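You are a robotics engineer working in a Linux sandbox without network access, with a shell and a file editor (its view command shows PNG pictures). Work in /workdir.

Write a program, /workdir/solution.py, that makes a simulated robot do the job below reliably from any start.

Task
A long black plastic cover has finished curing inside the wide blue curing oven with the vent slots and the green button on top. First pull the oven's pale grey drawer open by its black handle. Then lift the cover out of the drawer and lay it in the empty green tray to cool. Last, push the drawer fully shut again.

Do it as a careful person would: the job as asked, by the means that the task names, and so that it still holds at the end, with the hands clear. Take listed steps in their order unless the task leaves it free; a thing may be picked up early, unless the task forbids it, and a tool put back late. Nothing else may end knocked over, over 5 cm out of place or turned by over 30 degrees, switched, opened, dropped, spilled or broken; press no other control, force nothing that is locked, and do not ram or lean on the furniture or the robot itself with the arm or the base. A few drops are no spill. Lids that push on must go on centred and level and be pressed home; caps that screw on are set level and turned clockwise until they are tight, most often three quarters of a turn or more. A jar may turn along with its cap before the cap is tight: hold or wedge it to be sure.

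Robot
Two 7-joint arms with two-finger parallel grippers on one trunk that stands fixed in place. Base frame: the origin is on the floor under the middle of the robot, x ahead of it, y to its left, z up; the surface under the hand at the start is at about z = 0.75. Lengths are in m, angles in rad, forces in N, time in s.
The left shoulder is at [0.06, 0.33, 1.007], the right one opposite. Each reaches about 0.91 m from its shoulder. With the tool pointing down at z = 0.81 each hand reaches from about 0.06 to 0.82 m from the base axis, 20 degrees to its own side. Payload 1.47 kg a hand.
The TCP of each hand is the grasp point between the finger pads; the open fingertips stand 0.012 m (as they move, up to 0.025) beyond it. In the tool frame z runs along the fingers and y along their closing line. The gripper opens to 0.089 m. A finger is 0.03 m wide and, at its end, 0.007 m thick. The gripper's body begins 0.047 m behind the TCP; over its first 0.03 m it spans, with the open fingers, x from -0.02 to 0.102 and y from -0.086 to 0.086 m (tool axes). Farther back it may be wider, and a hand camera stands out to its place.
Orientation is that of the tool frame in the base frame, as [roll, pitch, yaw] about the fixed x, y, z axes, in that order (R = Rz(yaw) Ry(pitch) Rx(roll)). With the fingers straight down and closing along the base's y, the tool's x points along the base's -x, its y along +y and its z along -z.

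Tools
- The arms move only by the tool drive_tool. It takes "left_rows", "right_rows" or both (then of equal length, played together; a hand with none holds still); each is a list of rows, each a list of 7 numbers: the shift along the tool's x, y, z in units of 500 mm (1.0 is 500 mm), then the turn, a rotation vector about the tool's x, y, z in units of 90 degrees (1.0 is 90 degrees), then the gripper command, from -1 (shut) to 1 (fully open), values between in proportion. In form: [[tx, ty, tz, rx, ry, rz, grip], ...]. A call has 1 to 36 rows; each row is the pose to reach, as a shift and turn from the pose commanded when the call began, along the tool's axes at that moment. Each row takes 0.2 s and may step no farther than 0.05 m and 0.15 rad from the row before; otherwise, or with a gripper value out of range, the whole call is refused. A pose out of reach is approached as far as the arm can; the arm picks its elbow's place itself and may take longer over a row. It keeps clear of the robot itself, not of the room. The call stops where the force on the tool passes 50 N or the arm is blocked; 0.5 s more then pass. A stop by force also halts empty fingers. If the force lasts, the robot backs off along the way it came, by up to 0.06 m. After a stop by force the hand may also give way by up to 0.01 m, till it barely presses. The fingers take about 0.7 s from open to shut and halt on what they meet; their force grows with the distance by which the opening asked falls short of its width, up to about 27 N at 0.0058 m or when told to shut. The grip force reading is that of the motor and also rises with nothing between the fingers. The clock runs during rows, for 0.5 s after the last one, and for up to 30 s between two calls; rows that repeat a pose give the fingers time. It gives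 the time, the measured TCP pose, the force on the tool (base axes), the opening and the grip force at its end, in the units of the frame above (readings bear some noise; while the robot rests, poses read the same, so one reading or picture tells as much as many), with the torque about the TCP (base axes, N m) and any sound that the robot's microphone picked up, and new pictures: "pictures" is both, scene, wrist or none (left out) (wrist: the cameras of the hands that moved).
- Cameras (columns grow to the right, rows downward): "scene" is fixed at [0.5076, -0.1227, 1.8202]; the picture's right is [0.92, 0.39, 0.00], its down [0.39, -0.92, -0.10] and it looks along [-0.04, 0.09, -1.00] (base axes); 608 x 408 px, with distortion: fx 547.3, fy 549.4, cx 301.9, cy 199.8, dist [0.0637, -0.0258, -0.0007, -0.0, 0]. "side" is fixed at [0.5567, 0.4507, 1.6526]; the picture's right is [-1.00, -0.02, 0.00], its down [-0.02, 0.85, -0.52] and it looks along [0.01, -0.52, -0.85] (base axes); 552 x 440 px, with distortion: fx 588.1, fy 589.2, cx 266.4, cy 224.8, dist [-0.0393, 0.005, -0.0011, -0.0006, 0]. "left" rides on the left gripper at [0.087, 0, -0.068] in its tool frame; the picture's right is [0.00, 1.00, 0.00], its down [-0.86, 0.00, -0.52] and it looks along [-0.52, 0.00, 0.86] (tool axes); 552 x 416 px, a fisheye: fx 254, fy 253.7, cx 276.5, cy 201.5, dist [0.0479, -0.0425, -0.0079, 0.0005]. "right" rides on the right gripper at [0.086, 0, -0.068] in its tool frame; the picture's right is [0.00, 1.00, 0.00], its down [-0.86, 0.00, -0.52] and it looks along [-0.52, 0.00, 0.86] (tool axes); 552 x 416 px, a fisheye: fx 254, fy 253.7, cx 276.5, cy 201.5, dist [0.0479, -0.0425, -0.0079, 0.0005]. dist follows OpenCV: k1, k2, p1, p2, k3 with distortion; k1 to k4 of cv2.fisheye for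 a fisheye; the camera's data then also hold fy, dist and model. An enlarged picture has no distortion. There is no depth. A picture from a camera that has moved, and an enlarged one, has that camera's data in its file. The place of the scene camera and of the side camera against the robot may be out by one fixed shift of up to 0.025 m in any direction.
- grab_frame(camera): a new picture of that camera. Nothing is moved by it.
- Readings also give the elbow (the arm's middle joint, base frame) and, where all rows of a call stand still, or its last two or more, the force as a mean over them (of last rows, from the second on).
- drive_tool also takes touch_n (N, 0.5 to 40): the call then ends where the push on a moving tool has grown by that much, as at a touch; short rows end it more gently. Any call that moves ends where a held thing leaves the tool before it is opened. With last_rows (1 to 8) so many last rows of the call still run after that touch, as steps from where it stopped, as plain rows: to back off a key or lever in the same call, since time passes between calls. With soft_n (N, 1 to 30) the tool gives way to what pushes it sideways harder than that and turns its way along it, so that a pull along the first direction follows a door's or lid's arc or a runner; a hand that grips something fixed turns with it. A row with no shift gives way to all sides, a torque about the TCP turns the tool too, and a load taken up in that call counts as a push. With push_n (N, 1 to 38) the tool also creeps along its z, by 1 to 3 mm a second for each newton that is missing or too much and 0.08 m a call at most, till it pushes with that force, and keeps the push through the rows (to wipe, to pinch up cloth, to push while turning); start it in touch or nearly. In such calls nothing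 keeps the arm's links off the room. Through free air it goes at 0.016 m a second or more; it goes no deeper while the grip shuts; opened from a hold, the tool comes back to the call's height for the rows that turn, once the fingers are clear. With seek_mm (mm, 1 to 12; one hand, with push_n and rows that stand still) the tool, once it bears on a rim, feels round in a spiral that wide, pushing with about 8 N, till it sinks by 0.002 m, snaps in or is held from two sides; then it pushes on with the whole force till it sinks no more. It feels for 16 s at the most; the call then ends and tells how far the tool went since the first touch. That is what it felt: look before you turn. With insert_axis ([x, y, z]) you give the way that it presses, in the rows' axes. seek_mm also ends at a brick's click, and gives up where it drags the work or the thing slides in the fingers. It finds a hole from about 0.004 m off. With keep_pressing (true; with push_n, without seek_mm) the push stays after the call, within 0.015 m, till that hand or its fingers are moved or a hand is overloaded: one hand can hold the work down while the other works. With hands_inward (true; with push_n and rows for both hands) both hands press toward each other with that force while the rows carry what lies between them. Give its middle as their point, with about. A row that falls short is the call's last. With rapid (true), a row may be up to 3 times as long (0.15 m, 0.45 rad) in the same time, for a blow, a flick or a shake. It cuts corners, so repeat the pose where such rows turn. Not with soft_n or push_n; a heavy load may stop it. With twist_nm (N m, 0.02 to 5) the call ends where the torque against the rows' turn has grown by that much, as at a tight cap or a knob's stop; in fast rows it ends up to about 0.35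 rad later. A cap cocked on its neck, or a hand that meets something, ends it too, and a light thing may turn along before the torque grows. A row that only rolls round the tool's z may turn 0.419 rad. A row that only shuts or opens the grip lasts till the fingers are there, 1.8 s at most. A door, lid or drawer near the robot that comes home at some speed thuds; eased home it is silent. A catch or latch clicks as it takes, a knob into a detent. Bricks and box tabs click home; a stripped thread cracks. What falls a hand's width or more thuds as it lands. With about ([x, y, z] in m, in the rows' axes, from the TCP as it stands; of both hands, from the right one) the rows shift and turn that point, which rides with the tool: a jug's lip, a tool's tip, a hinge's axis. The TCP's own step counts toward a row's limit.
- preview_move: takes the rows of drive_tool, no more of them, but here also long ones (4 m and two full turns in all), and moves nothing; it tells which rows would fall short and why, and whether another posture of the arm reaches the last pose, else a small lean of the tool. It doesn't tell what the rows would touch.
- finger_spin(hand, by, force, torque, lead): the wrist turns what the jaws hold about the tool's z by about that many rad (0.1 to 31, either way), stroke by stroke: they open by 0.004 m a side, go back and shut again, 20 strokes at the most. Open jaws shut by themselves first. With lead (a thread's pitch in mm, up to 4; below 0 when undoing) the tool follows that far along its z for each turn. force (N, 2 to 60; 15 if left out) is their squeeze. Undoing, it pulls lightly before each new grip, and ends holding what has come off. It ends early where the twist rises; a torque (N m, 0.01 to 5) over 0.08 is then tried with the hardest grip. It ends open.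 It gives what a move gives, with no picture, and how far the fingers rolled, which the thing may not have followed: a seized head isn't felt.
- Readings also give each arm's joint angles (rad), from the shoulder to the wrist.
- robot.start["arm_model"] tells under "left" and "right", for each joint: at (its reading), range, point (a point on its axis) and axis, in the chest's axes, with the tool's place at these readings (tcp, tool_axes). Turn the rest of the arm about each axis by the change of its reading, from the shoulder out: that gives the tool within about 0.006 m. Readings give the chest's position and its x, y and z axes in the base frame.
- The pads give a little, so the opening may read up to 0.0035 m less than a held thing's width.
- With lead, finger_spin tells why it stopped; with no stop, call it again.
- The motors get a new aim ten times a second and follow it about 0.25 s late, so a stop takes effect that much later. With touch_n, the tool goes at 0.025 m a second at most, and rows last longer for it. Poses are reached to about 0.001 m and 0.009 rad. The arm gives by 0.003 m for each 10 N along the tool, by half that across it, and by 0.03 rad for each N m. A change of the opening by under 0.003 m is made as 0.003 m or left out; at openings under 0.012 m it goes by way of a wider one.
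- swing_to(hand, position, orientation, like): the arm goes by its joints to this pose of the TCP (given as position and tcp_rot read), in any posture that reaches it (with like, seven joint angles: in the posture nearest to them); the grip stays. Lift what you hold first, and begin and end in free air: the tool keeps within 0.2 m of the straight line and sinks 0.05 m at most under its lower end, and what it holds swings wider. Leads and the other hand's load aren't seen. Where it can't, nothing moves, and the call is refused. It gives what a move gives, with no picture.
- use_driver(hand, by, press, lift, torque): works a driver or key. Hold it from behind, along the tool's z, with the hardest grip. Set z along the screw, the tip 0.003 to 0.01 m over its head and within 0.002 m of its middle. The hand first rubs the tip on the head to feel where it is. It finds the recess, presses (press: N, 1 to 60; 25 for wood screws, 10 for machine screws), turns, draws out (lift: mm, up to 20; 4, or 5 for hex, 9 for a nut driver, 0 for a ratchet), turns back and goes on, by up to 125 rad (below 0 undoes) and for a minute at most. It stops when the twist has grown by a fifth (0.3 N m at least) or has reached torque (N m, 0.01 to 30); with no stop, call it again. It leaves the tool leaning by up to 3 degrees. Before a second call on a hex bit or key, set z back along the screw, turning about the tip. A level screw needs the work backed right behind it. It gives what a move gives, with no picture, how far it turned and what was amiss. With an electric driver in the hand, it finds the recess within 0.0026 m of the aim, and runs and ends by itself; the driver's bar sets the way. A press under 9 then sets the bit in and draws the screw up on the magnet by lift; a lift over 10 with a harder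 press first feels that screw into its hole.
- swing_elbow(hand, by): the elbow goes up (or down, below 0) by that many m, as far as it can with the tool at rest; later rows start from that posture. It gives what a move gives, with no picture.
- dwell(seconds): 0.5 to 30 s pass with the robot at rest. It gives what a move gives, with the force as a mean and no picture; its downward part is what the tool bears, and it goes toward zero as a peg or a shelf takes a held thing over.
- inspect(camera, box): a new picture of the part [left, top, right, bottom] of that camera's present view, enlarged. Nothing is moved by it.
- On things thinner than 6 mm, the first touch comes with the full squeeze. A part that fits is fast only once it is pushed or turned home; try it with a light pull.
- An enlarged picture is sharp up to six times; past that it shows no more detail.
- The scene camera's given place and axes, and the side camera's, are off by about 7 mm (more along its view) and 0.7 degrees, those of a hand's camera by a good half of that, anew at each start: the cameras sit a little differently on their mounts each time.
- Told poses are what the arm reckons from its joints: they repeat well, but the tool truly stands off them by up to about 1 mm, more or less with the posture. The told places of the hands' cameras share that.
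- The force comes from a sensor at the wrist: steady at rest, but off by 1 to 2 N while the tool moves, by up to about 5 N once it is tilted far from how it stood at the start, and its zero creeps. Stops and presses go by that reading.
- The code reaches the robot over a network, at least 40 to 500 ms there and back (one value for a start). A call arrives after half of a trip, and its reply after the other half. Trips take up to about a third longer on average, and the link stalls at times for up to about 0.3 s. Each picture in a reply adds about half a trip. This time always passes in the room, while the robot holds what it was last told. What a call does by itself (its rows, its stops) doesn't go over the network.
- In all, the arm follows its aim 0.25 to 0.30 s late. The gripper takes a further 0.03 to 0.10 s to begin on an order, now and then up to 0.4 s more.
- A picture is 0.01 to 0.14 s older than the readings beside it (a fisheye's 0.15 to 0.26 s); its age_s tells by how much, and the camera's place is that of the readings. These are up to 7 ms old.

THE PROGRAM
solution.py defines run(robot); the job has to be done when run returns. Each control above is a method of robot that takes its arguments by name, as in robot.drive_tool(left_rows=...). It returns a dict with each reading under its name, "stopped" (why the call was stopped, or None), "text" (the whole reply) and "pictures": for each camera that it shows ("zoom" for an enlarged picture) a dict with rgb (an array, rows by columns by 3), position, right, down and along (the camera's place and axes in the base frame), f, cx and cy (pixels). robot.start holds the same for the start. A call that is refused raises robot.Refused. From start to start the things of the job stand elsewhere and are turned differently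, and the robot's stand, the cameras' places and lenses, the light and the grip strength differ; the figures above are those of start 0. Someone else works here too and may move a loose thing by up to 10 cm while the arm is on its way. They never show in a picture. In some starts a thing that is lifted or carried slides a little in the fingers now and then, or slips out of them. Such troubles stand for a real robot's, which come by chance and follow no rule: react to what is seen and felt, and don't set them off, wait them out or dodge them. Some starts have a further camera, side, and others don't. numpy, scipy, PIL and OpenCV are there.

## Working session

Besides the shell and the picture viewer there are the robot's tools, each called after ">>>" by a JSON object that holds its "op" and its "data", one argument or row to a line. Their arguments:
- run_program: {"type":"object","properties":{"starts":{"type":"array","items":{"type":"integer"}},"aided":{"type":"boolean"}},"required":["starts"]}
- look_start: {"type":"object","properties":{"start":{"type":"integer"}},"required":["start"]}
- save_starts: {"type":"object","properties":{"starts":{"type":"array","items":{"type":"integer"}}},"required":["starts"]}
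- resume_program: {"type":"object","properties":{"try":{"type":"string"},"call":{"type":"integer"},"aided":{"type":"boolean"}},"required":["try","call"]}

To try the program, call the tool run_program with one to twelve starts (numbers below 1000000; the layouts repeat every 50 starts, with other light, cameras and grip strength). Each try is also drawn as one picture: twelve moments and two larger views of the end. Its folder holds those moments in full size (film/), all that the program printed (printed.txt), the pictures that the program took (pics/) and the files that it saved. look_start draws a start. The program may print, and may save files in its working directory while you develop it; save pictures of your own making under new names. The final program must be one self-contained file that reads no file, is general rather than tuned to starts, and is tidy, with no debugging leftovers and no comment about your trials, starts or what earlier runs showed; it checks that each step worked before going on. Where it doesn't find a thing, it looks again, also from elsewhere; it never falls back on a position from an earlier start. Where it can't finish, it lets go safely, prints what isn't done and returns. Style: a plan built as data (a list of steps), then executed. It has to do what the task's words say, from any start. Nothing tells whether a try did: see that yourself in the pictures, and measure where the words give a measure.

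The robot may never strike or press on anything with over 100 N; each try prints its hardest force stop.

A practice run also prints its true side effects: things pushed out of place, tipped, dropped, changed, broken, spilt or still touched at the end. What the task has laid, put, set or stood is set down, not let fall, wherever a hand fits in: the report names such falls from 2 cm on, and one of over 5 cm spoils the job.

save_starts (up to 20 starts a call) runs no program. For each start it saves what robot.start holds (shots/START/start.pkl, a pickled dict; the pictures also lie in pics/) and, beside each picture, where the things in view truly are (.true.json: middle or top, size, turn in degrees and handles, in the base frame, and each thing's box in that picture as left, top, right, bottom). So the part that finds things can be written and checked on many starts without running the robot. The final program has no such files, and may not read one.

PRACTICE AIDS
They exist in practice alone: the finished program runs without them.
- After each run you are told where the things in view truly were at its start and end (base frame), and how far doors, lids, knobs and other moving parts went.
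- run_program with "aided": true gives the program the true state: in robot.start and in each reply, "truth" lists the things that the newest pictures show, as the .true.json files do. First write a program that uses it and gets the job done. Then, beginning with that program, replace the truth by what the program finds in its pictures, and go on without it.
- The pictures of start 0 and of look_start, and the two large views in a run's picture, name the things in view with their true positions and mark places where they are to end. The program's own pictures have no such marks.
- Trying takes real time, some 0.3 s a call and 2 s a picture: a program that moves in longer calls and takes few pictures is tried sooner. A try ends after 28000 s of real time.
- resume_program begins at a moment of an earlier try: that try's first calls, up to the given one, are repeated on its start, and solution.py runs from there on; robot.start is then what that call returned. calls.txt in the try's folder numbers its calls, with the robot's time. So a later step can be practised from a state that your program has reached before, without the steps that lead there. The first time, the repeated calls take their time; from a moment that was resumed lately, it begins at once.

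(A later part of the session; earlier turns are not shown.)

```bash
cd /workdir && ls && wc -l src/* && cat build.sh && cat src/a_base.py src/b_see.py
```

```text
build.sh
dev
pics
runs
shots
solution.py
src
start0
   70 src/a_base.py
  303 src/b_see.py
  164 src/c_plan.py
  493 src/d_act.py
   52 src/z_dev.py
 1082 total
#!/bin/bash
cd /workdir; cat src/a_base.py src/b_see.py src/c_plan.py src/d_act.py > solution.py
[ "$1" = dev ] && cat src/z_dev.py >> solution.py
python3 -m py_compile solution.py && rm -rf __pycache__; wc -l solution.py
"""Open the curing oven's drawer, lay the cover in the green tray, shut the drawer."""
import functools
import itertools
from dataclasses import dataclass, replace

import cv2
import numpy as np
from scipy.ndimage import map_coordinates
from scipy.spatial.transform import Rotation

X, Y, Z = np.eye(3)
BENCH = 0.75
FULL_OPENING = 0.0887


class Trouble(Exception):
    """A step did not work and cannot be retried any further."""


# ---------------------------------------------------------------- geometry

def unit(v):
    return v / (np.linalg.norm(v, axis=-1, keepdims=True) + 1e-12)


def turn(axis, degrees):
    return Rotation.from_rotvec(np.radians(degrees) * np.asarray(axis, float)).as_matrix()


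def aim(fingers, across):
    """Tool axes with z along `fingers` and x as near to `across` as can be."""
    z = unit(np.asarray(fingers, float))
    x = unit(across - z * (across @ z))
    return np.c_[x, np.cross(z, x), z]


def placed(points, pose):
    """Points of a thing's own frame in the base frame; pose is (x, y, yaw), or many of them."""
    pose = np.asarray(pose, float)[..., None, :]
    c, s = np.cos(pose[..., 2]), np.sin(pose[..., 2])
    x = c * points[:, 0] - s * points[:, 1] + pose[..., 0]
    y = s * points[:, 0] + c * points[:, 1] + pose[..., 1]
    return np.stack([x, y, np.broadcast_to(points[:, 2], x.shape)], -1)


def box_edges(low, high, step=0.006):
    """Points along the twelve edges of a box."""
    ticks = [np.linspace(a, b, max(2, int(np.ceil((b - a) / step)) + 1)) for a, b in zip(low, high)]
    points = np.stack(np.meshgrid(*ticks, indexing="ij"), -1).reshape(-1, 3)
    return points[(np.isclose(points, low) | np.isclose(points, high)).sum(1) >= 2]


def tip_reach(opening):
    """How far the fingertips stand beyond the TCP at this opening."""
    return np.sqrt(0.055 ** 2 - (opening / 2 - 0.0089) ** 2) - 0.030


def gripper_boxes(opening):
    """Boxes round the two fingers, and round the rest of the gripper, in tool axes."""
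    tip, half, link = tip_reach(opening), opening / 2, 0.053 + 0.39 * opening
    fingers = [((-0.015, half, tip - 0.013), (0.015, half + 0.007, tip)),
               ((-0.016, half, tip - 0.045), (0.016, half + 0.0135, tip - 0.013))]
    body = [((-0.017, half, tip - 0.058), (0.017, half + 0.02, tip - 0.04)),
            ((-0.017, half, tip - 0.07), (0.017, (link + half + 0.02) / 2, tip - 0.055)),
            ((-0.008, half, tip - 0.09), (0.008, link, tip - 0.068)),
            ((-0.028, 0, -0.1), (0.028, 0.054, -0.044)),
            ((-0.039, 0, -0.2), (0.039, 0.054, -0.1)),
            ((-0.06, 0, -0.135), (0, 0.018, -0.083)),
            ((0.065, 0, -0.105), (0.11, 0.016, -0.048))]
    return [[box_edges(*box) * (1, side, 1) for box in part for side in (1, -1)] for part in (fingers, body)]


# ---------------------------------------------------------------- what the things look like

@dataclass
class Edge:
    """Points of an edge, the way it runs, the way `cue` rises across it, and whence it is seen."""
    cue: str
    points: np.ndarray
    along: np.ndarray
    rising: np.ndarray
    facing: np.ndarray


def straight(cue, start, end, count, rising, facing=Z):
    points = np.linspace(start, end, count)
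    return Edge(cue, points, *(np.tile(v, (count, 1)) for v in (unit(points[-1] - points[0]), rising, facing)))


def outline(cue, sign, length, width, corner, top, foot=None):
    """The sides of a rounded rectangle that is long in y; `sign` is 1 where the cue is higher outside.

    With `foot` it is the silhouette: the top of the far sides and the foot of the near ones.
    """
    edges = []
    for out, run, depth, span in ((X, Y, width, length), (Y, X, length, width)):
        reach = span / 2 - corner
        for n in (out, -out):
            for z, facing in ([(top, Z)] if foot is None else [(top, -n), (foot, n)]):
                middle = n * depth / 2 + z * Z
                edges.append(straight(cue, middle - reach * run, middle + reach * run,
                                      int(reach / 0.008) + 3, sign * n, facing))
    return edges


def disc(cue, radius, z):
    """The four quarters of a circle inside which the cue is higher."""
    edges = []
    for angles in np.linspace(0, 2 * np.pi, 16, endpoint=False).reshape(4, 4):
        out = np.c_[np.cos(angles), np.sin(angles), 0 * angles]
        edges.append(Edge(cue, radius * out + z * Z, np.cross(Z, out), -out, np.tile(Z, (4, 1))))
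    return edges


@dataclass
class Kind:
    """A kind of thing: its edges in its own frame (z from its foot) and its size."""
    name: str
    edges: list
    width: float = 0.0
    length: float = 0.0
    height: float = 0.0
    score: float = 0.5


@dataclass(eq=False)
class Thing:
    kind: Kind
    pose: np.ndarray
    foot: float = BENCH

    def point(self, x=0.0, y=0.0, z=0.0):
        return placed(np.array([[x, y, z + self.foot]]), self.pose)[0]

    @property
    def axes(self):
        return turn(Z, np.degrees(self.pose[2]))

    def local(self, points):
        return (points - self.point()) @ self.axes

    def corners(self, margin=0.0):
        half = np.array([self.kind.width / 2 + margin, self.kind.length / 2 + margin, 0])
        return placed(half * [(1, 1, 0), (1, -1, 0), (-1, -1, 0), (-1, 1, 0)] + self.foot * Z, self.pose)

    def solid(self):
        x, y = self.kind.width / 2, self.kind.length / 2
        return self, (-x, -y), (x, y), self.kind.height


# The oven's frame lies on the bench under the middle of the shut handle, x into the oven.
HANDLE_Z, HANDLE_BAR, TRAVEL = 0.052, 0.0116, 0.17
PLATE_FRONT, PLATE_BACK, PLATE_HALF, PLATE_FOOT, PLATE_TOP = 0.035, 0.045, 0.178, 0.008, 0.086
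OVEN_FRONT, OVEN_BACK, OVEN_HALF, OVEN_TOP = 0.047, 0.27, 0.184, 0.125
PAN_BACK, PAN_HALF, PAN_FLOOR, PAN_LIP = 0.227, 0.167, 0.019, 0.030
TRAY_FLOOR = 0.004

HOUSING_EDGES = (
    [straight("tone", (OVEN_FRONT, -0.08, z), (OVEN_FRONT, 0.08, z), 10, s * Z, -X) for z, s in ((0.095, 1), (0.114, -1))]
    + [straight("tone", (OVEN_FRONT, s * 0.094, 0.1), (OVEN_FRONT, s * 0.094, 0.109), 4, -s * Y, -X) for s in (-1, 1)]
    + [straight("blue", (0.07, s * OVEN_HALF, OVEN_TOP), (0.2, s * OVEN_HALF, OVEN_TOP), 8, -s * Y, -s * Y) for s in (-1, 1)])
PLATE_EDGES = (
    [straight("tone", (PLATE_FRONT, -0.16, PLATE_FOOT), (PLATE_FRONT, 0.16, PLATE_FOOT), 16, Z, -X),
     straight("tone", (PLATE_BACK, -0.16, PLATE_TOP), (PLATE_BACK, 0.16, PLATE_TOP), 16, -X)]
    + [straight("tone", (PLATE_FRONT, s * PLATE_HALF, 0.018), (PLATE_FRONT, s * PLATE_HALF, 0.076), 7, -s * Y, -X) for s in (-1, 1)])

OVEN = Kind("oven", HOUSING_EDGES + PLATE_EDGES)
DRAWER = Kind("drawer", PLATE_EDGES)
COVER = Kind("cover", outline("tone", 1, 0.2, 0.07, 0.02, 0.022, 0), 0.07, 0.2, 0.022)
TRAY = Kind("tray", outline("green", -1, 0.31, 0.15, 0.015, 0.03, 0), 0.15, 0.31, 0.03)
PAD = Kind("pad", outline("tone", -1, 0.12, 0.06, 0.008, 0.014), 0.06, 0.12, 0.014)
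LAMP = Kind("lamp head", disc("tone", 0.02, 0.053) + outline("tone", 1, 0.056, 0.056, 0.01, 0.04, 0), 0.056, 0.056, 0.056)
SPONGE = Kind("sponge", outline("green", -1, 0.084, 0.054, 0.01, 0.03, 0.024), 0.054, 0.084, 0.03)
BOARD = Kind("circuit board", outline("green", -1, 0.268, 0.094, 0.03, 0.003), 0.094, 0.268, 0.025, 0.3)
BRUSH = Kind("brush", outline("warm", -1, 0.095, 0.036, 0.012, 0.03, 0.018), 0.036, 0.095, 0.034)


# ---------------------------------------------------------------- seeing

class View:
    """One picture of a hand's camera. `mount` is that camera's shared error of place and axes."""

    def __init__(self, reply, side, mount):
        picture = reply["pictures"][side]
        self.mount = mount
        self.told = (np.array(picture["position"], float), np.c_[picture["right"], picture["down"], picture["along"]])
        self.focal = np.array([picture["f"], picture["fy"]])
        self.centre = np.array([picture["cx"], picture["cy"]])
        self.lens = np.array(picture["dist"][:4])
        rgb = cv2.GaussianBlur(picture["rgb"].astype(np.float32), (0, 0), 0.8)
        grey = rgb.mean(2)
        plain = rgb[(np.ptp(rgb, axis=2) < 0.25 * grey) & (grey > 20) & (grey < 230)]
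        red, green, blue = np.moveaxis(np.log(rgb * (plain.mean() / plain.mean(0)) + 12), 2, 0)
        self.cues = {"tone": np.log(grey + 12), "green": 2 * (green - np.maximum(red, blue)),
                     "blue": 1.5 * (blue - red), "warm": 1.5 * (red - blue)}
        self.tool = np.array(reply[side + "_position"]), Rotation.from_euler("xyz", reply[side + "_tcp_rot"]).as_matrix()
        self.free = np.ones(grey.shape, np.uint8)
        fingers, body = gripper_boxes(max(reply[side + "_width"], 0))
        for box in fingers + body[:8]:
            self.hide(box @ self.tool[1].T + self.tool[0])

    def hide(self, points):
        """Disregard the part of the picture that a solid with these corners fills."""
        pixels, ahead = self.project(points)
        if ahead.sum() > 2:
            hull = cv2.convexHull(pixels[ahead].astype(np.int32))
            cv2.fillConvexPoly(self.free, hull, 0)
            cv2.polylines(self.free, [hull], True, 0, 24)

    @property
    def eye(self):
        return self.told[0] + self.told[1] @ self.mount[:3]

    def project(self, points):
        """Pixels of points of the base frame, and whether they lie within the lens's field."""
        local = (points - self.eye) @ (self.told[1] @ Rotation.from_rotvec(self.mount[3:]).as_matrix())
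        radius = np.hypot(local[..., 0], local[..., 1]) + 1e-9
        angle = np.arctan2(radius, local[..., 2])
        bent = np.minimum(angle, 1.3)
        bent = bent * np.polyval([*self.lens[::-1], 1], bent * bent)
        return local[..., :2] * (bent / radius)[..., None] * self.focal + self.centre, angle < 1.3

    def shows(self, pixels):
        column, row = np.moveaxis(np.rint(pixels).astype(int), -1, 0)
        rows, columns = self.free.shape
        inside = (column > 2) & (column < columns - 3) & (row > 2) & (row < rows - 3)
        inside &= np.hypot(column - self.centre[0], row - self.centre[1]) < 1.04 * self.focal[0]
        return inside & (self.free[row.clip(0, rows - 1), column.clip(0, columns - 1)] > 0)

    def sample(self, cue, pixels):
        return map_coordinates(self.cues[cue], [pixels[..., 1], pixels[..., 0]], order=1, mode="nearest")

    def faces(self, points, facing):
        return ((self.eye - points) * facing).sum(-1) > 0


def match(views, kind, poses, foot, spread):
    """How well the kind's edges show at each pose, from -1 to 1; an edge no view shows counts as 0."""
    turns = poses * (0, 0, 1)
    total, weight = np.zeros(len(poses)), np.zeros(len(poses))
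    for edge in kind.edges:
        points = placed(edge.points + foot * Z, poses)
        rising, facing = placed(edge.rising, turns), placed(edge.facing, turns)
        rise, seen, due = 0.0, 0.0, 0.0
        for view in views:
            high, low = (view.project(points + s * spread * rising)[0] for s in (1, -1))
            faces = view.faces(points, facing)
            good = faces & view.shows(high) & view.shows(low)
            rise += (np.tanh((view.sample(edge.cue, high) - view.sample(edge.cue, low)) / 0.35) * good).sum(1)
            seen += good.sum(1)
            due += faces.mean(1) / len(views)
        total += due * rise / np.maximum(seen, 0.6 * len(edge.points))
        weight += due
    return total / weight


def search(views, kind, middle, reach, yaws, foot=BENCH, step=0.008, count=1):
    """Up to `count` things of this kind within `reach` (x, y) of `middle` (x, y, yaw), best first."""
    ticks = [np.arange(-r, r + step / 2, step) for r in reach]
    shifts = np.array([(x, y, 0) for x in ticks[0] for y in ticks[1]])
    centres = placed(shifts, middle) * (1, 1, 0)
    poses = np.vstack([centres + (0, 0, middle[2] + yaw) for yaw in np.radians(yaws)])
    scores = np.concatenate([match(views, kind, part, foot, 0.8 * step) for part in np.array_split(poses, len(poses) // 4000 + 1)])
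    nudges = np.array(list(itertools.product(np.linspace(-1, 1, 7), repeat=3))) * (step, step, 0.1)
    found = []
    for _ in range(count + 3):
        near = poses[scores.argmax()] + nudges
        fine = match(views, kind, near, foot, 0.004)
        found.append((fine.max(), near[fine.argmax()]))
        scores[np.hypot(*(poses - poses[scores.argmax()])[:, :2].T) < 0.02] = -1
    things = []
    for score, pose in sorted(found, key=lambda entry: -entry[0]):
        if score > kind.score and all(np.hypot(*(pose - thing.pose)[:2]) > 0.8 * kind.width for thing in things):
            things.append(Thing(kind, pose, foot))
            things[-1].score = score
    return things[:count]


def edge_pixels(view, thing, span):
    """Where the thing's edges really lie in a view: model points, pixels, normals and pixels per metre."""
    parts = []
    steps = np.linspace(-1, 1, 41)
    for edge in thing.kind.edges:
        own = edge.points + thing.foot * Z
        points = placed(own, thing.pose)
        along, rising, facing = (v @ thing.axes.T for v in (edge.along, edge.rising, edge.facing))
        pixels = view.project(points)[0]
        normal = unit(view.project(points + 1e-3 * along)[0] - pixels)[:, ::-1] * (1, -1)
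        normal *= np.sign(((view.project(points + 1e-3 * rising)[0] - pixels) * normal).sum(1))[:, None]
        scale = view.focal[0] / np.linalg.norm(points - view.eye, axis=1)
        line = pixels[:, None] + (np.maximum(2, span * scale)[:, None] * steps)[..., None] * normal[:, None]
        high, low = (view.sample(edge.cue, line + s * normal[:, None]) for s in (0.7, -0.7))
        slope = np.exp(high / 2) - np.exp(low / 2) if edge.cue == "tone" else high - low
        peak = (slope * np.exp(-0.5 * steps ** 2)).argmax(1)
        at = np.arange(len(peak)), peak
        good = (peak > 0) & (peak < len(steps) - 1) & ((high - low)[at] > 0.06)
        good &= view.shows(line[at]) & view.faces(points, facing)
        parts.append([own[good], line[at][good], normal[good], scale[good]])
    return [np.concatenate(column) for column in zip(*parts)]


def refine(views, things, blocks, spans=(0.005, 0.004, 0.003, 0.002, 0.002)):
    """Adjust `blocks` (things' poses, cameras' mounts) in place till the things' edges fit the views."""
    stiffness = np.concatenate([(20, 20, 2) if len(b) == 3 else (150, 150, 150, 100, 100, 100) for b in blocks])
    prior = np.concatenate([b if len(b) == 3 else np.zeros(6) for b in blocks])
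    for span in spans:
        seen = [(view, thing, *edge_pixels(view, thing, span)) for view in views for thing in things]

        def misses():
            return np.concatenate([((view.project(placed(own, thing.pose))[0] - pixels) * normal).sum(1) / scale * 1e3
                                   for view, thing, own, pixels, normal, scale in seen])

        miss, slopes = misses(), []
        for block in blocks:
            for i in range(len(block)):
                block[i] += 1e-5
                slopes.append((misses() - miss) / 1e-5)
                block[i] -= 1e-5
        slopes, change = np.array(slopes).T, np.zeros(len(prior))
        offset = np.concatenate(blocks) - prior
        for softness in (400 * span, 300 * span, 300 * span):
            weighted = slopes.T / (1 + ((miss + slopes @ change) / softness) ** 2)
            change = -np.linalg.solve(weighted @ slopes + np.diag(stiffness ** 2), weighted @ miss + stiffness ** 2 * offset)
        for block, part in zip(blocks, np.split(change, np.cumsum([len(b) for b in blocks])[:-1])):
            block += part


class BenchMap:
    """A grid over the bench that tells where it is bare and how high things stand on it."""
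    CELL, UNKNOWN = 0.002, 0.12

    def __init__(self, views, things, oven):
        self.origin = oven.point()[:2] - (0.62, 0.5)
        cells = np.moveaxis(np.indices((340, 450)), 0, -1) * self.CELL + self.origin
        points = np.dstack([cells, np.full(cells.shape[:2], BENCH)])
        busy, weight = 1.6e-3, 1e-3
        for view in views:
            pixels = view.project(points)[0]
            off = np.linalg.norm(cells - view.eye[:2], axis=2)
            seen = view.shows(pixels) & (off < 0.3)
            tone, green, warm = (cv2.medianBlur(view.sample(cue, pixels), 5) for cue in ("tone", "green", "warm"))
            tone = cv2.morphologyEx(tone, cv2.MORPH_OPEN, np.ones((3, 3)))
            rough = cv2.morphologyEx(tone, cv2.MORPH_GRADIENT, np.ones((5, 5)))
            unlike = np.max([rough / 0.42, green / 0.25, abs(warm) / 0.35, (np.median(tone[seen]) - tone) / 0.75], 0)
            trust = seen * np.exp(-(off / 0.13) ** 2)
            busy, weight = busy + unlike.clip(0, 1.6) * trust, weight + trust
        _, labels, stats, _ = cv2.connectedComponentsWithStats((busy > weight).astype(np.uint8))
        bare = ((labels == 0) | (stats[labels, cv2.CC_STAT_AREA] < 20)).astype(np.uint8)
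        for thing in things:
            self.paint(bare, thing.corners(0.014), 1)
        bare = cv2.morphologyEx(bare, cv2.MORPH_OPEN, cv2.getStructuringElement(cv2.MORPH_ELLIPSE, (17, 17)))
        _, labels, stats, _ = cv2.connectedComponentsWithStats(bare)
        self.unknown = labels != 1 + stats[1:, cv2.CC_STAT_AREA].argmax()

    def index(self, points):
        return np.rint((points[..., :2] - self.origin) / self.CELL).astype(int).clip(0, (339, 449))

    def paint(self, grid, corners, value):
        cv2.fillConvexPoly(grid, self.index(corners)[:, ::-1].astype(np.int32), value)

    def heights(self, things):
        grid = np.zeros(self.unknown.shape, np.float32)
        for thing in sorted(things, key=lambda t: t.kind.height):
            self.paint(grid, thing.corners(), thing.kind.height)
        return np.maximum(grid, np.float32(self.UNKNOWN) * self.unknown)

    def under(self, grid, thing, margins):
        """For each cell, the grid's highest value under the thing if it stood there, with margins (x, y)."""
        half = np.array([thing.kind.width / 2 + margins[0], thing.kind.length / 2 + margins[1]])
        size = int(np.hypot(*half) / self.CELL) + 1
        offsets = np.moveaxis(np.indices((2 * size + 1,) * 2) - size, 0, -1) * self.CELL
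        kernel = (abs(offsets @ thing.axes[:2, :2]) <= half).all(-1)
        return cv2.dilate(grid, kernel.astype(np.uint8), borderValue=self.UNKNOWN)
```

```bash
cd /workdir && cat src/c_plan.py src/z_dev.py
```

```text
# ---------------------------------------------------------------- planning grips and ways

SHOULDER = np.array([0.06, -0.33, 1.007])
ARM_LENGTH = 0.645
DOWN = np.c_[Y, X, -Z]


def stretch(position, axes):
    """How far the right arm's wrist joint is from its shoulder in this tool pose."""
    wrist = position - 0.247 * axes[:, 2] - SHOULDER
    along = wrist @ axes[:, 2]
    return np.hypot(along, np.linalg.norm(wrist - along * axes[:, 2]) - 0.076)


def within_reach(position, axes):
    """The position, drawn level toward the shoulder as far as the arm needs."""
    while stretch(position, axes) > ARM_LENGTH - 0.008:
        position = position + 0.004 * unit((SHOULDER - position) * (1, 1, 0))
    return position


def clearance(points, solids):
    """Least distance from the points to solids (frame, low corner, high corner, top); below 0 inside one."""
    least = 1.0
    for frame, low, high, top in solids:
        local = frame.local(points)
        gap = np.c_[np.maximum(low - local[:, :2], local[:, :2] - high), local[:, 2] - top]
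        least = min(least, (np.linalg.norm(gap.clip(0), axis=1) + gap.max(1).clip(None, 0)).min())
    return least


@functools.lru_cache(None)
def gripper_points(opening):
    return [np.vstack(part) for part in gripper_boxes(opening)]


def gripper_room(position, axes, opening, solids):
    """Clearance of the gripper; the fingers, which only nudge, are allowed nearer than its body."""
    fingers, body = (part @ axes.T + position for part in gripper_points(round(opening, 3)))
    return min(clearance(fingers, solids) + 0.006, clearance(body, solids))


@dataclass
class Grip:
    """Fingers closing along a thing's x on something `width` wide at `spot`, their tips `depth` over its foot.

    The hand leans about the closing line by `lean` and about the thing's length by `cant` (degrees).
    """
    spot: tuple
    width: float
    opening: float
    depth: float
    lean: float = 0.0
    cant: float = 0.0

    def at(self, thing):
        """The TCP's position and axes for this grip on the thing."""
        canted = turn(Y, -self.cant)
        axes = canted @ turn(X, self.lean) @ DOWN
        lowest = (-0.015 * np.clip(self.lean / 15, -1, 1), 0, tip_reach(self.width))
        position = np.array([*self.spot, 0.015]) - axes @ lowest
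        tips = np.array([(x, y * (w / 2 + 0.007), tip_reach(w))
                         for x in (-0.015, 0.015) for y in (-1, 1) for w in (self.opening, self.width)])
        position += canted[:, 2] * (self.depth - (tips @ axes.T + position)[:, 2].min()) / canted[2, 2]
        return thing.point(*position), thing.axes @ axes

    def level(self):
        """The same hold once the thing has lined up with the pads and lies flat."""
        return replace(self, cant=0.0, opening=self.width)


def pinches():
    """Ways to take the cover by one of its long walls, each with a cost."""
    for side, lean, cant, shift in itertools.product((-1, 1), range(-20, 56, 5), np.arange(-15, 23, 2.5), (-0.02, 0, 0.02)):
        pries = cant * side > 0
        yield ((cant / 10) ** 2 * (2.5 if pries else 1) + (lean / 35) ** 2 + (shift / 0.04) ** 2,
               Grip((side * 0.034, shift), 0.003, 0.022, 0.005, lean, cant))


def straddles(kind):
    """Ways to take a thing across its width, each with a cost."""
    gaps = (0.003, 0.006, 0.009)
    shifts = (0, -0.015, -0.03) if kind.length > 0.1 else (0,)
    for lean, near, far, shift in itertools.product(range(0, 51, 5), gaps, gaps, shifts):
        yield ((lean / 30) ** 2 + (0.003 / near) ** 2 + (0.003 / far) ** 2 + (shift / 0.02) ** 2,
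               Grip(((far - near) / 2, shift), kind.width, kind.width + near + far, max(0.002, kind.height - 0.032), lean))


def best_grip(options, thing, goal, solids):
    """The cheapest grip that is clear of the solids and in reach both at the thing and at its goal."""
    ranked = []
    for cost, grip in options:
        position, axes = grip.at(thing)
        reach = max(stretch(position, axes), stretch(position + 0.04 * Z, axes) - 0.003)
        if reach < ARM_LENGTH - 0.002:
            reach = max(reach, stretch(*grip.level().at(goal)))
            ranked.append((cost + (max(0, reach - 0.625) / 0.015) ** 2, grip, position, axes))
    best, least = None, np.inf
    for cost, grip, position, axes in sorted(ranked, key=lambda entry: entry[0]):
        if cost > least:
            break
        room = gripper_room(position, axes, grip.opening, solids)
        cost += (max(0, 0.016 - room) / 0.006) ** 2
        if room > 0.005 and cost < least:
            best, least = grip, cost
    return best


def way_out(cover, grip, oven, solids, rise):
    """A hand pose, just over the drawer's floor, from which the held cover can go straight up."""
    position, axes = grip.at(cover)
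    level_position, level_axes = grip.level().at(cover)
    shell = box_edges((-0.035, -0.09, 0), (0.035, 0.09, cover.kind.height), 0.02)
    held = (placed(shell + cover.foot * Z, cover.pose) - level_position) @ level_axes
    askew = np.degrees(oven.pose[2] - cover.pose[2])
    options = []
    for shift, straighten, cant in itertools.product(np.arange(-0.09, 0.041, 0.005), (0, 0.5, 1), {grip.cant, 0.0}):
        turned = turn(Z, straighten * askew) @ replace(grip, cant=cant).at(cover)[1]
        low = position + shift * oven.axes[:, 0] + 0.02 * Z
        room = min(clearance(held @ turned.T + low, solids), gripper_room(low, turned, grip.width, solids))
        over = max(stretch(low, turned), stretch(low + rise * Z, turned)) - ARM_LENGTH + 0.005
        options.append((-min(room, 0.025) + 2 * max(over, 0) + 0.03 * abs(shift) + 2e-5 * straighten * abs(askew), low, turned))
    return min(options, key=lambda option: option[0])[1:]


def free_travel(oven, thing):
    """How far the drawer can come out before its front or its handle meets the thing."""
    corners = oven.local(thing.corners())
    rim = np.concatenate([np.linspace(a, b, 30) for a, b in zip(corners, np.roll(corners, 1, 0))])
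    fronts = [(PLATE_HALF, PLATE_FRONT)] + [(0.066, -HANDLE_BAR / 2)] * (thing.kind.height > 0.04)
    return min(front - rim[abs(rim[:, 1]) < half + 0.005, 0].max(initial=-1) for half, front in fronts) - 0.004


def routes(start, ends):
    """Straight and right-angled routes from one point to each of many: routes by ends by 3 points."""
    start = np.broadcast_to(start, ends.shape)
    bends = [(start + ends) / 2, np.c_[ends[:, 0], start[:, 1]], np.c_[start[:, 0], ends[:, 1]]]
    return np.array([np.stack([start, bend, ends], 1) for bend in bends])


def best_route(bench, thing, others, ends, extra=0.0):
    """The end, bend and lift that take the thing lowest and shortest over whatever lies between."""
    tops = bench.under(bench.heights(others), thing, (0.008, 0.006))
    paths = routes(thing.pose[:2], ends)
    steps = np.linspace(0, 1, 40)[:, None, None, None, None]
    cells = bench.index(paths[:, :, :2] * (1 - steps) + paths[:, :, 1:] * steps)
    lifts = tops[cells[..., 0], cells[..., 1]].max((0, 3)) + 0.015
    costs = np.linalg.norm(np.diff(paths, axis=2), axis=3).sum(2) + 5 * lifts + extra
    best = np.unravel_index(costs.argmin(), costs.shape)
    return paths[best][2], paths[best][1], lifts[best]


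def parking_places(bench, thing, others, oven):
    """Bare places for the thing and the fingers, clear of the drawer, and a cost for the cramped ones."""
    taken = bench.heights(others)
    for depth, half in ((TRAVEL - PLATE_FRONT, PLATE_HALF), (TRAVEL + 0.09, 0.08)):
        bench.paint(taken, placed(np.array([(x, y, 0) for x, y in ((-depth, -half), (-depth, half), (0.1, half), (0.1, -half))]),
                                  oven.pose), bench.UNKNOWN)
    fits = bench.under(taken, thing, (0.024, 0.006)) == 0
    spare = cv2.distanceTransform(fits.astype(np.uint8), cv2.DIST_L2, 3)[::3, ::3] * bench.CELL
    cells = np.argwhere(spare > 0)
    return cells * 3 * bench.CELL + bench.origin, 25 * (0.016 - spare[spare > 0]).clip(0)


# ======================= development logging
import pickle as _pickle, builtins as _b, sys as _sys, time as _time
_LOG = open('log.txt', 'w')
def log(*a): _b.print(*a, file=_LOG, flush=True)
def print(*a): log('PRINT', *a); _b.print(*a)
np.set_printoptions(precision=4, suppress=True, linewidth=200)
_NAMES = {'oven':'curing box drawer','drawer':'curing box drawer','cover':'black yoke cover','tray':'green pass tray','pad':'alcohol pad','lamp head':'lamp head','sponge':'sponge','brush':'board brush','circuit board':'driver board'}
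_TRUTH = []
def _callers():
    f = _sys._getframe(2); names = []
    while f and f.f_code.co_name != 'perform':
        if f.f_code.co_name not in ('drive', 'call', '<listcomp>', '<lambda>', 'wrapped'): names.append(f.f_code.co_name)
        f = f.f_back
    return '/'.join(names[::-1])
class _Robot:
    def __init__(s, r): s.r = r; s.start = r.start; s.Refused = r.Refused; s.n = 0; s.k = 0; s.last = r.start; _TRUTH.append(r.start.get('truth', []))
    def __getattr__(s, name):
        def call(**kw):
            L = getattr(s.r, name)(**kw); s.n += 1
            if L.get('pictures'):
                _pickle.dump({**s.last, **L}, open(f'v{s.k:02d}.pkl', 'wb')); log(f'VIEW {s.k} call {s.n}', _callers(), kw.get('camera')); s.k += 1
                _TRUTH.append(L.get('truth', []))
            if name == 'drive_tool':
                s.last = L; h = 'left' if 'left_rows' in kw else 'right'
                extra = [l for l in L['text'].split('\n') if not l.startswith(('left_', 'right_', 'chest', 'time_s', 'right joints', 'left joints', 'stopped'))]
                log(f'  {s.n}', L['time_s'], _callers(), L[h + '_position'], 'F', L[h + '_ft_force'], 'w', L[h + '_width'], (L['stopped'] or '')[:75], extra or '')
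            return L
        return call
def _err(th):
    for T in _TRUTH[::-1]:
        c = [t for t in T if t['name'] == _NAMES[th.kind.name] and 'centre' in t]
        if not c: continue
        if th.kind in (OVEN, DRAWER): return np.round(np.r_[(th.pose[:2] - (np.array(c[0]['handles'][0][:2]) + [c[0]['now'] * (th.kind is OVEN), 0])) * 1e3, np.degrees(th.pose[2])], 1)
        t = min(c, key=lambda t: np.hypot(*(th.pose[:2] - t['centre'][:2]))); per = 90 if th.kind is LAMP else 180
        if th.kind is LAMP and np.hypot(*(th.pose[:2] - t['centre'][:2])) > .03 and T is not _TRUTH[0]: continue
        return np.round(np.r_[(th.pose[:2] - t['centre'][:2]) * 1e3, (np.degrees(th.pose[2]) - (t.get('yaw', 90) - (0 if th.kind is TRAY else 90)) + per / 2) % per - per / 2], 1)
_search, _refine, _best_grip, _best_route, _run = search, refine, best_grip, best_route, run
def search(views, kind, *a, **k):
    t0 = _time.time(); keep = kind.score; r = _search(views, kind, *a, **k)
    log('SEARCH', _callers(), kind.name, len(views), [round(float(t.score), 2) for t in r], f'{_time.time() - t0:.1f}s'); return r
def refine(views, things, blocks, *a):
    _refine(views, things, blocks, *a)
    log('FIT', [(t.kind.name, t.pose.round(4).tolist(), None if _err(t) is None else _err(t).tolist()) for t in things if any(t.pose is b for b in blocks)], [(b * 1e3).round(1).tolist() for b in blocks if len(b) == 6])
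def best_grip(options, thing, goal, solids):
    t0 = _time.time(); g = _best_grip(options, thing, goal, solids)
    log('GRIP', g, g and (round(float(stretch(*g.at(thing))), 3), round(float(gripper_room(*g.at(thing), g.opening, solids)), 4)), f'{_time.time() - t0:.1f}s'); return g
def best_route(bench, thing, others, *a):
    r = _best_route(bench, thing, others, *a); log('ROUTE', thing.kind.name, thing.pose, r)
    cv2.imwrite('map.png', (255 - bench.heights(others) * 2000).astype(np.uint8)[::-1, ::-1]); return r
def run(robot): _run(_Robot(robot))
```

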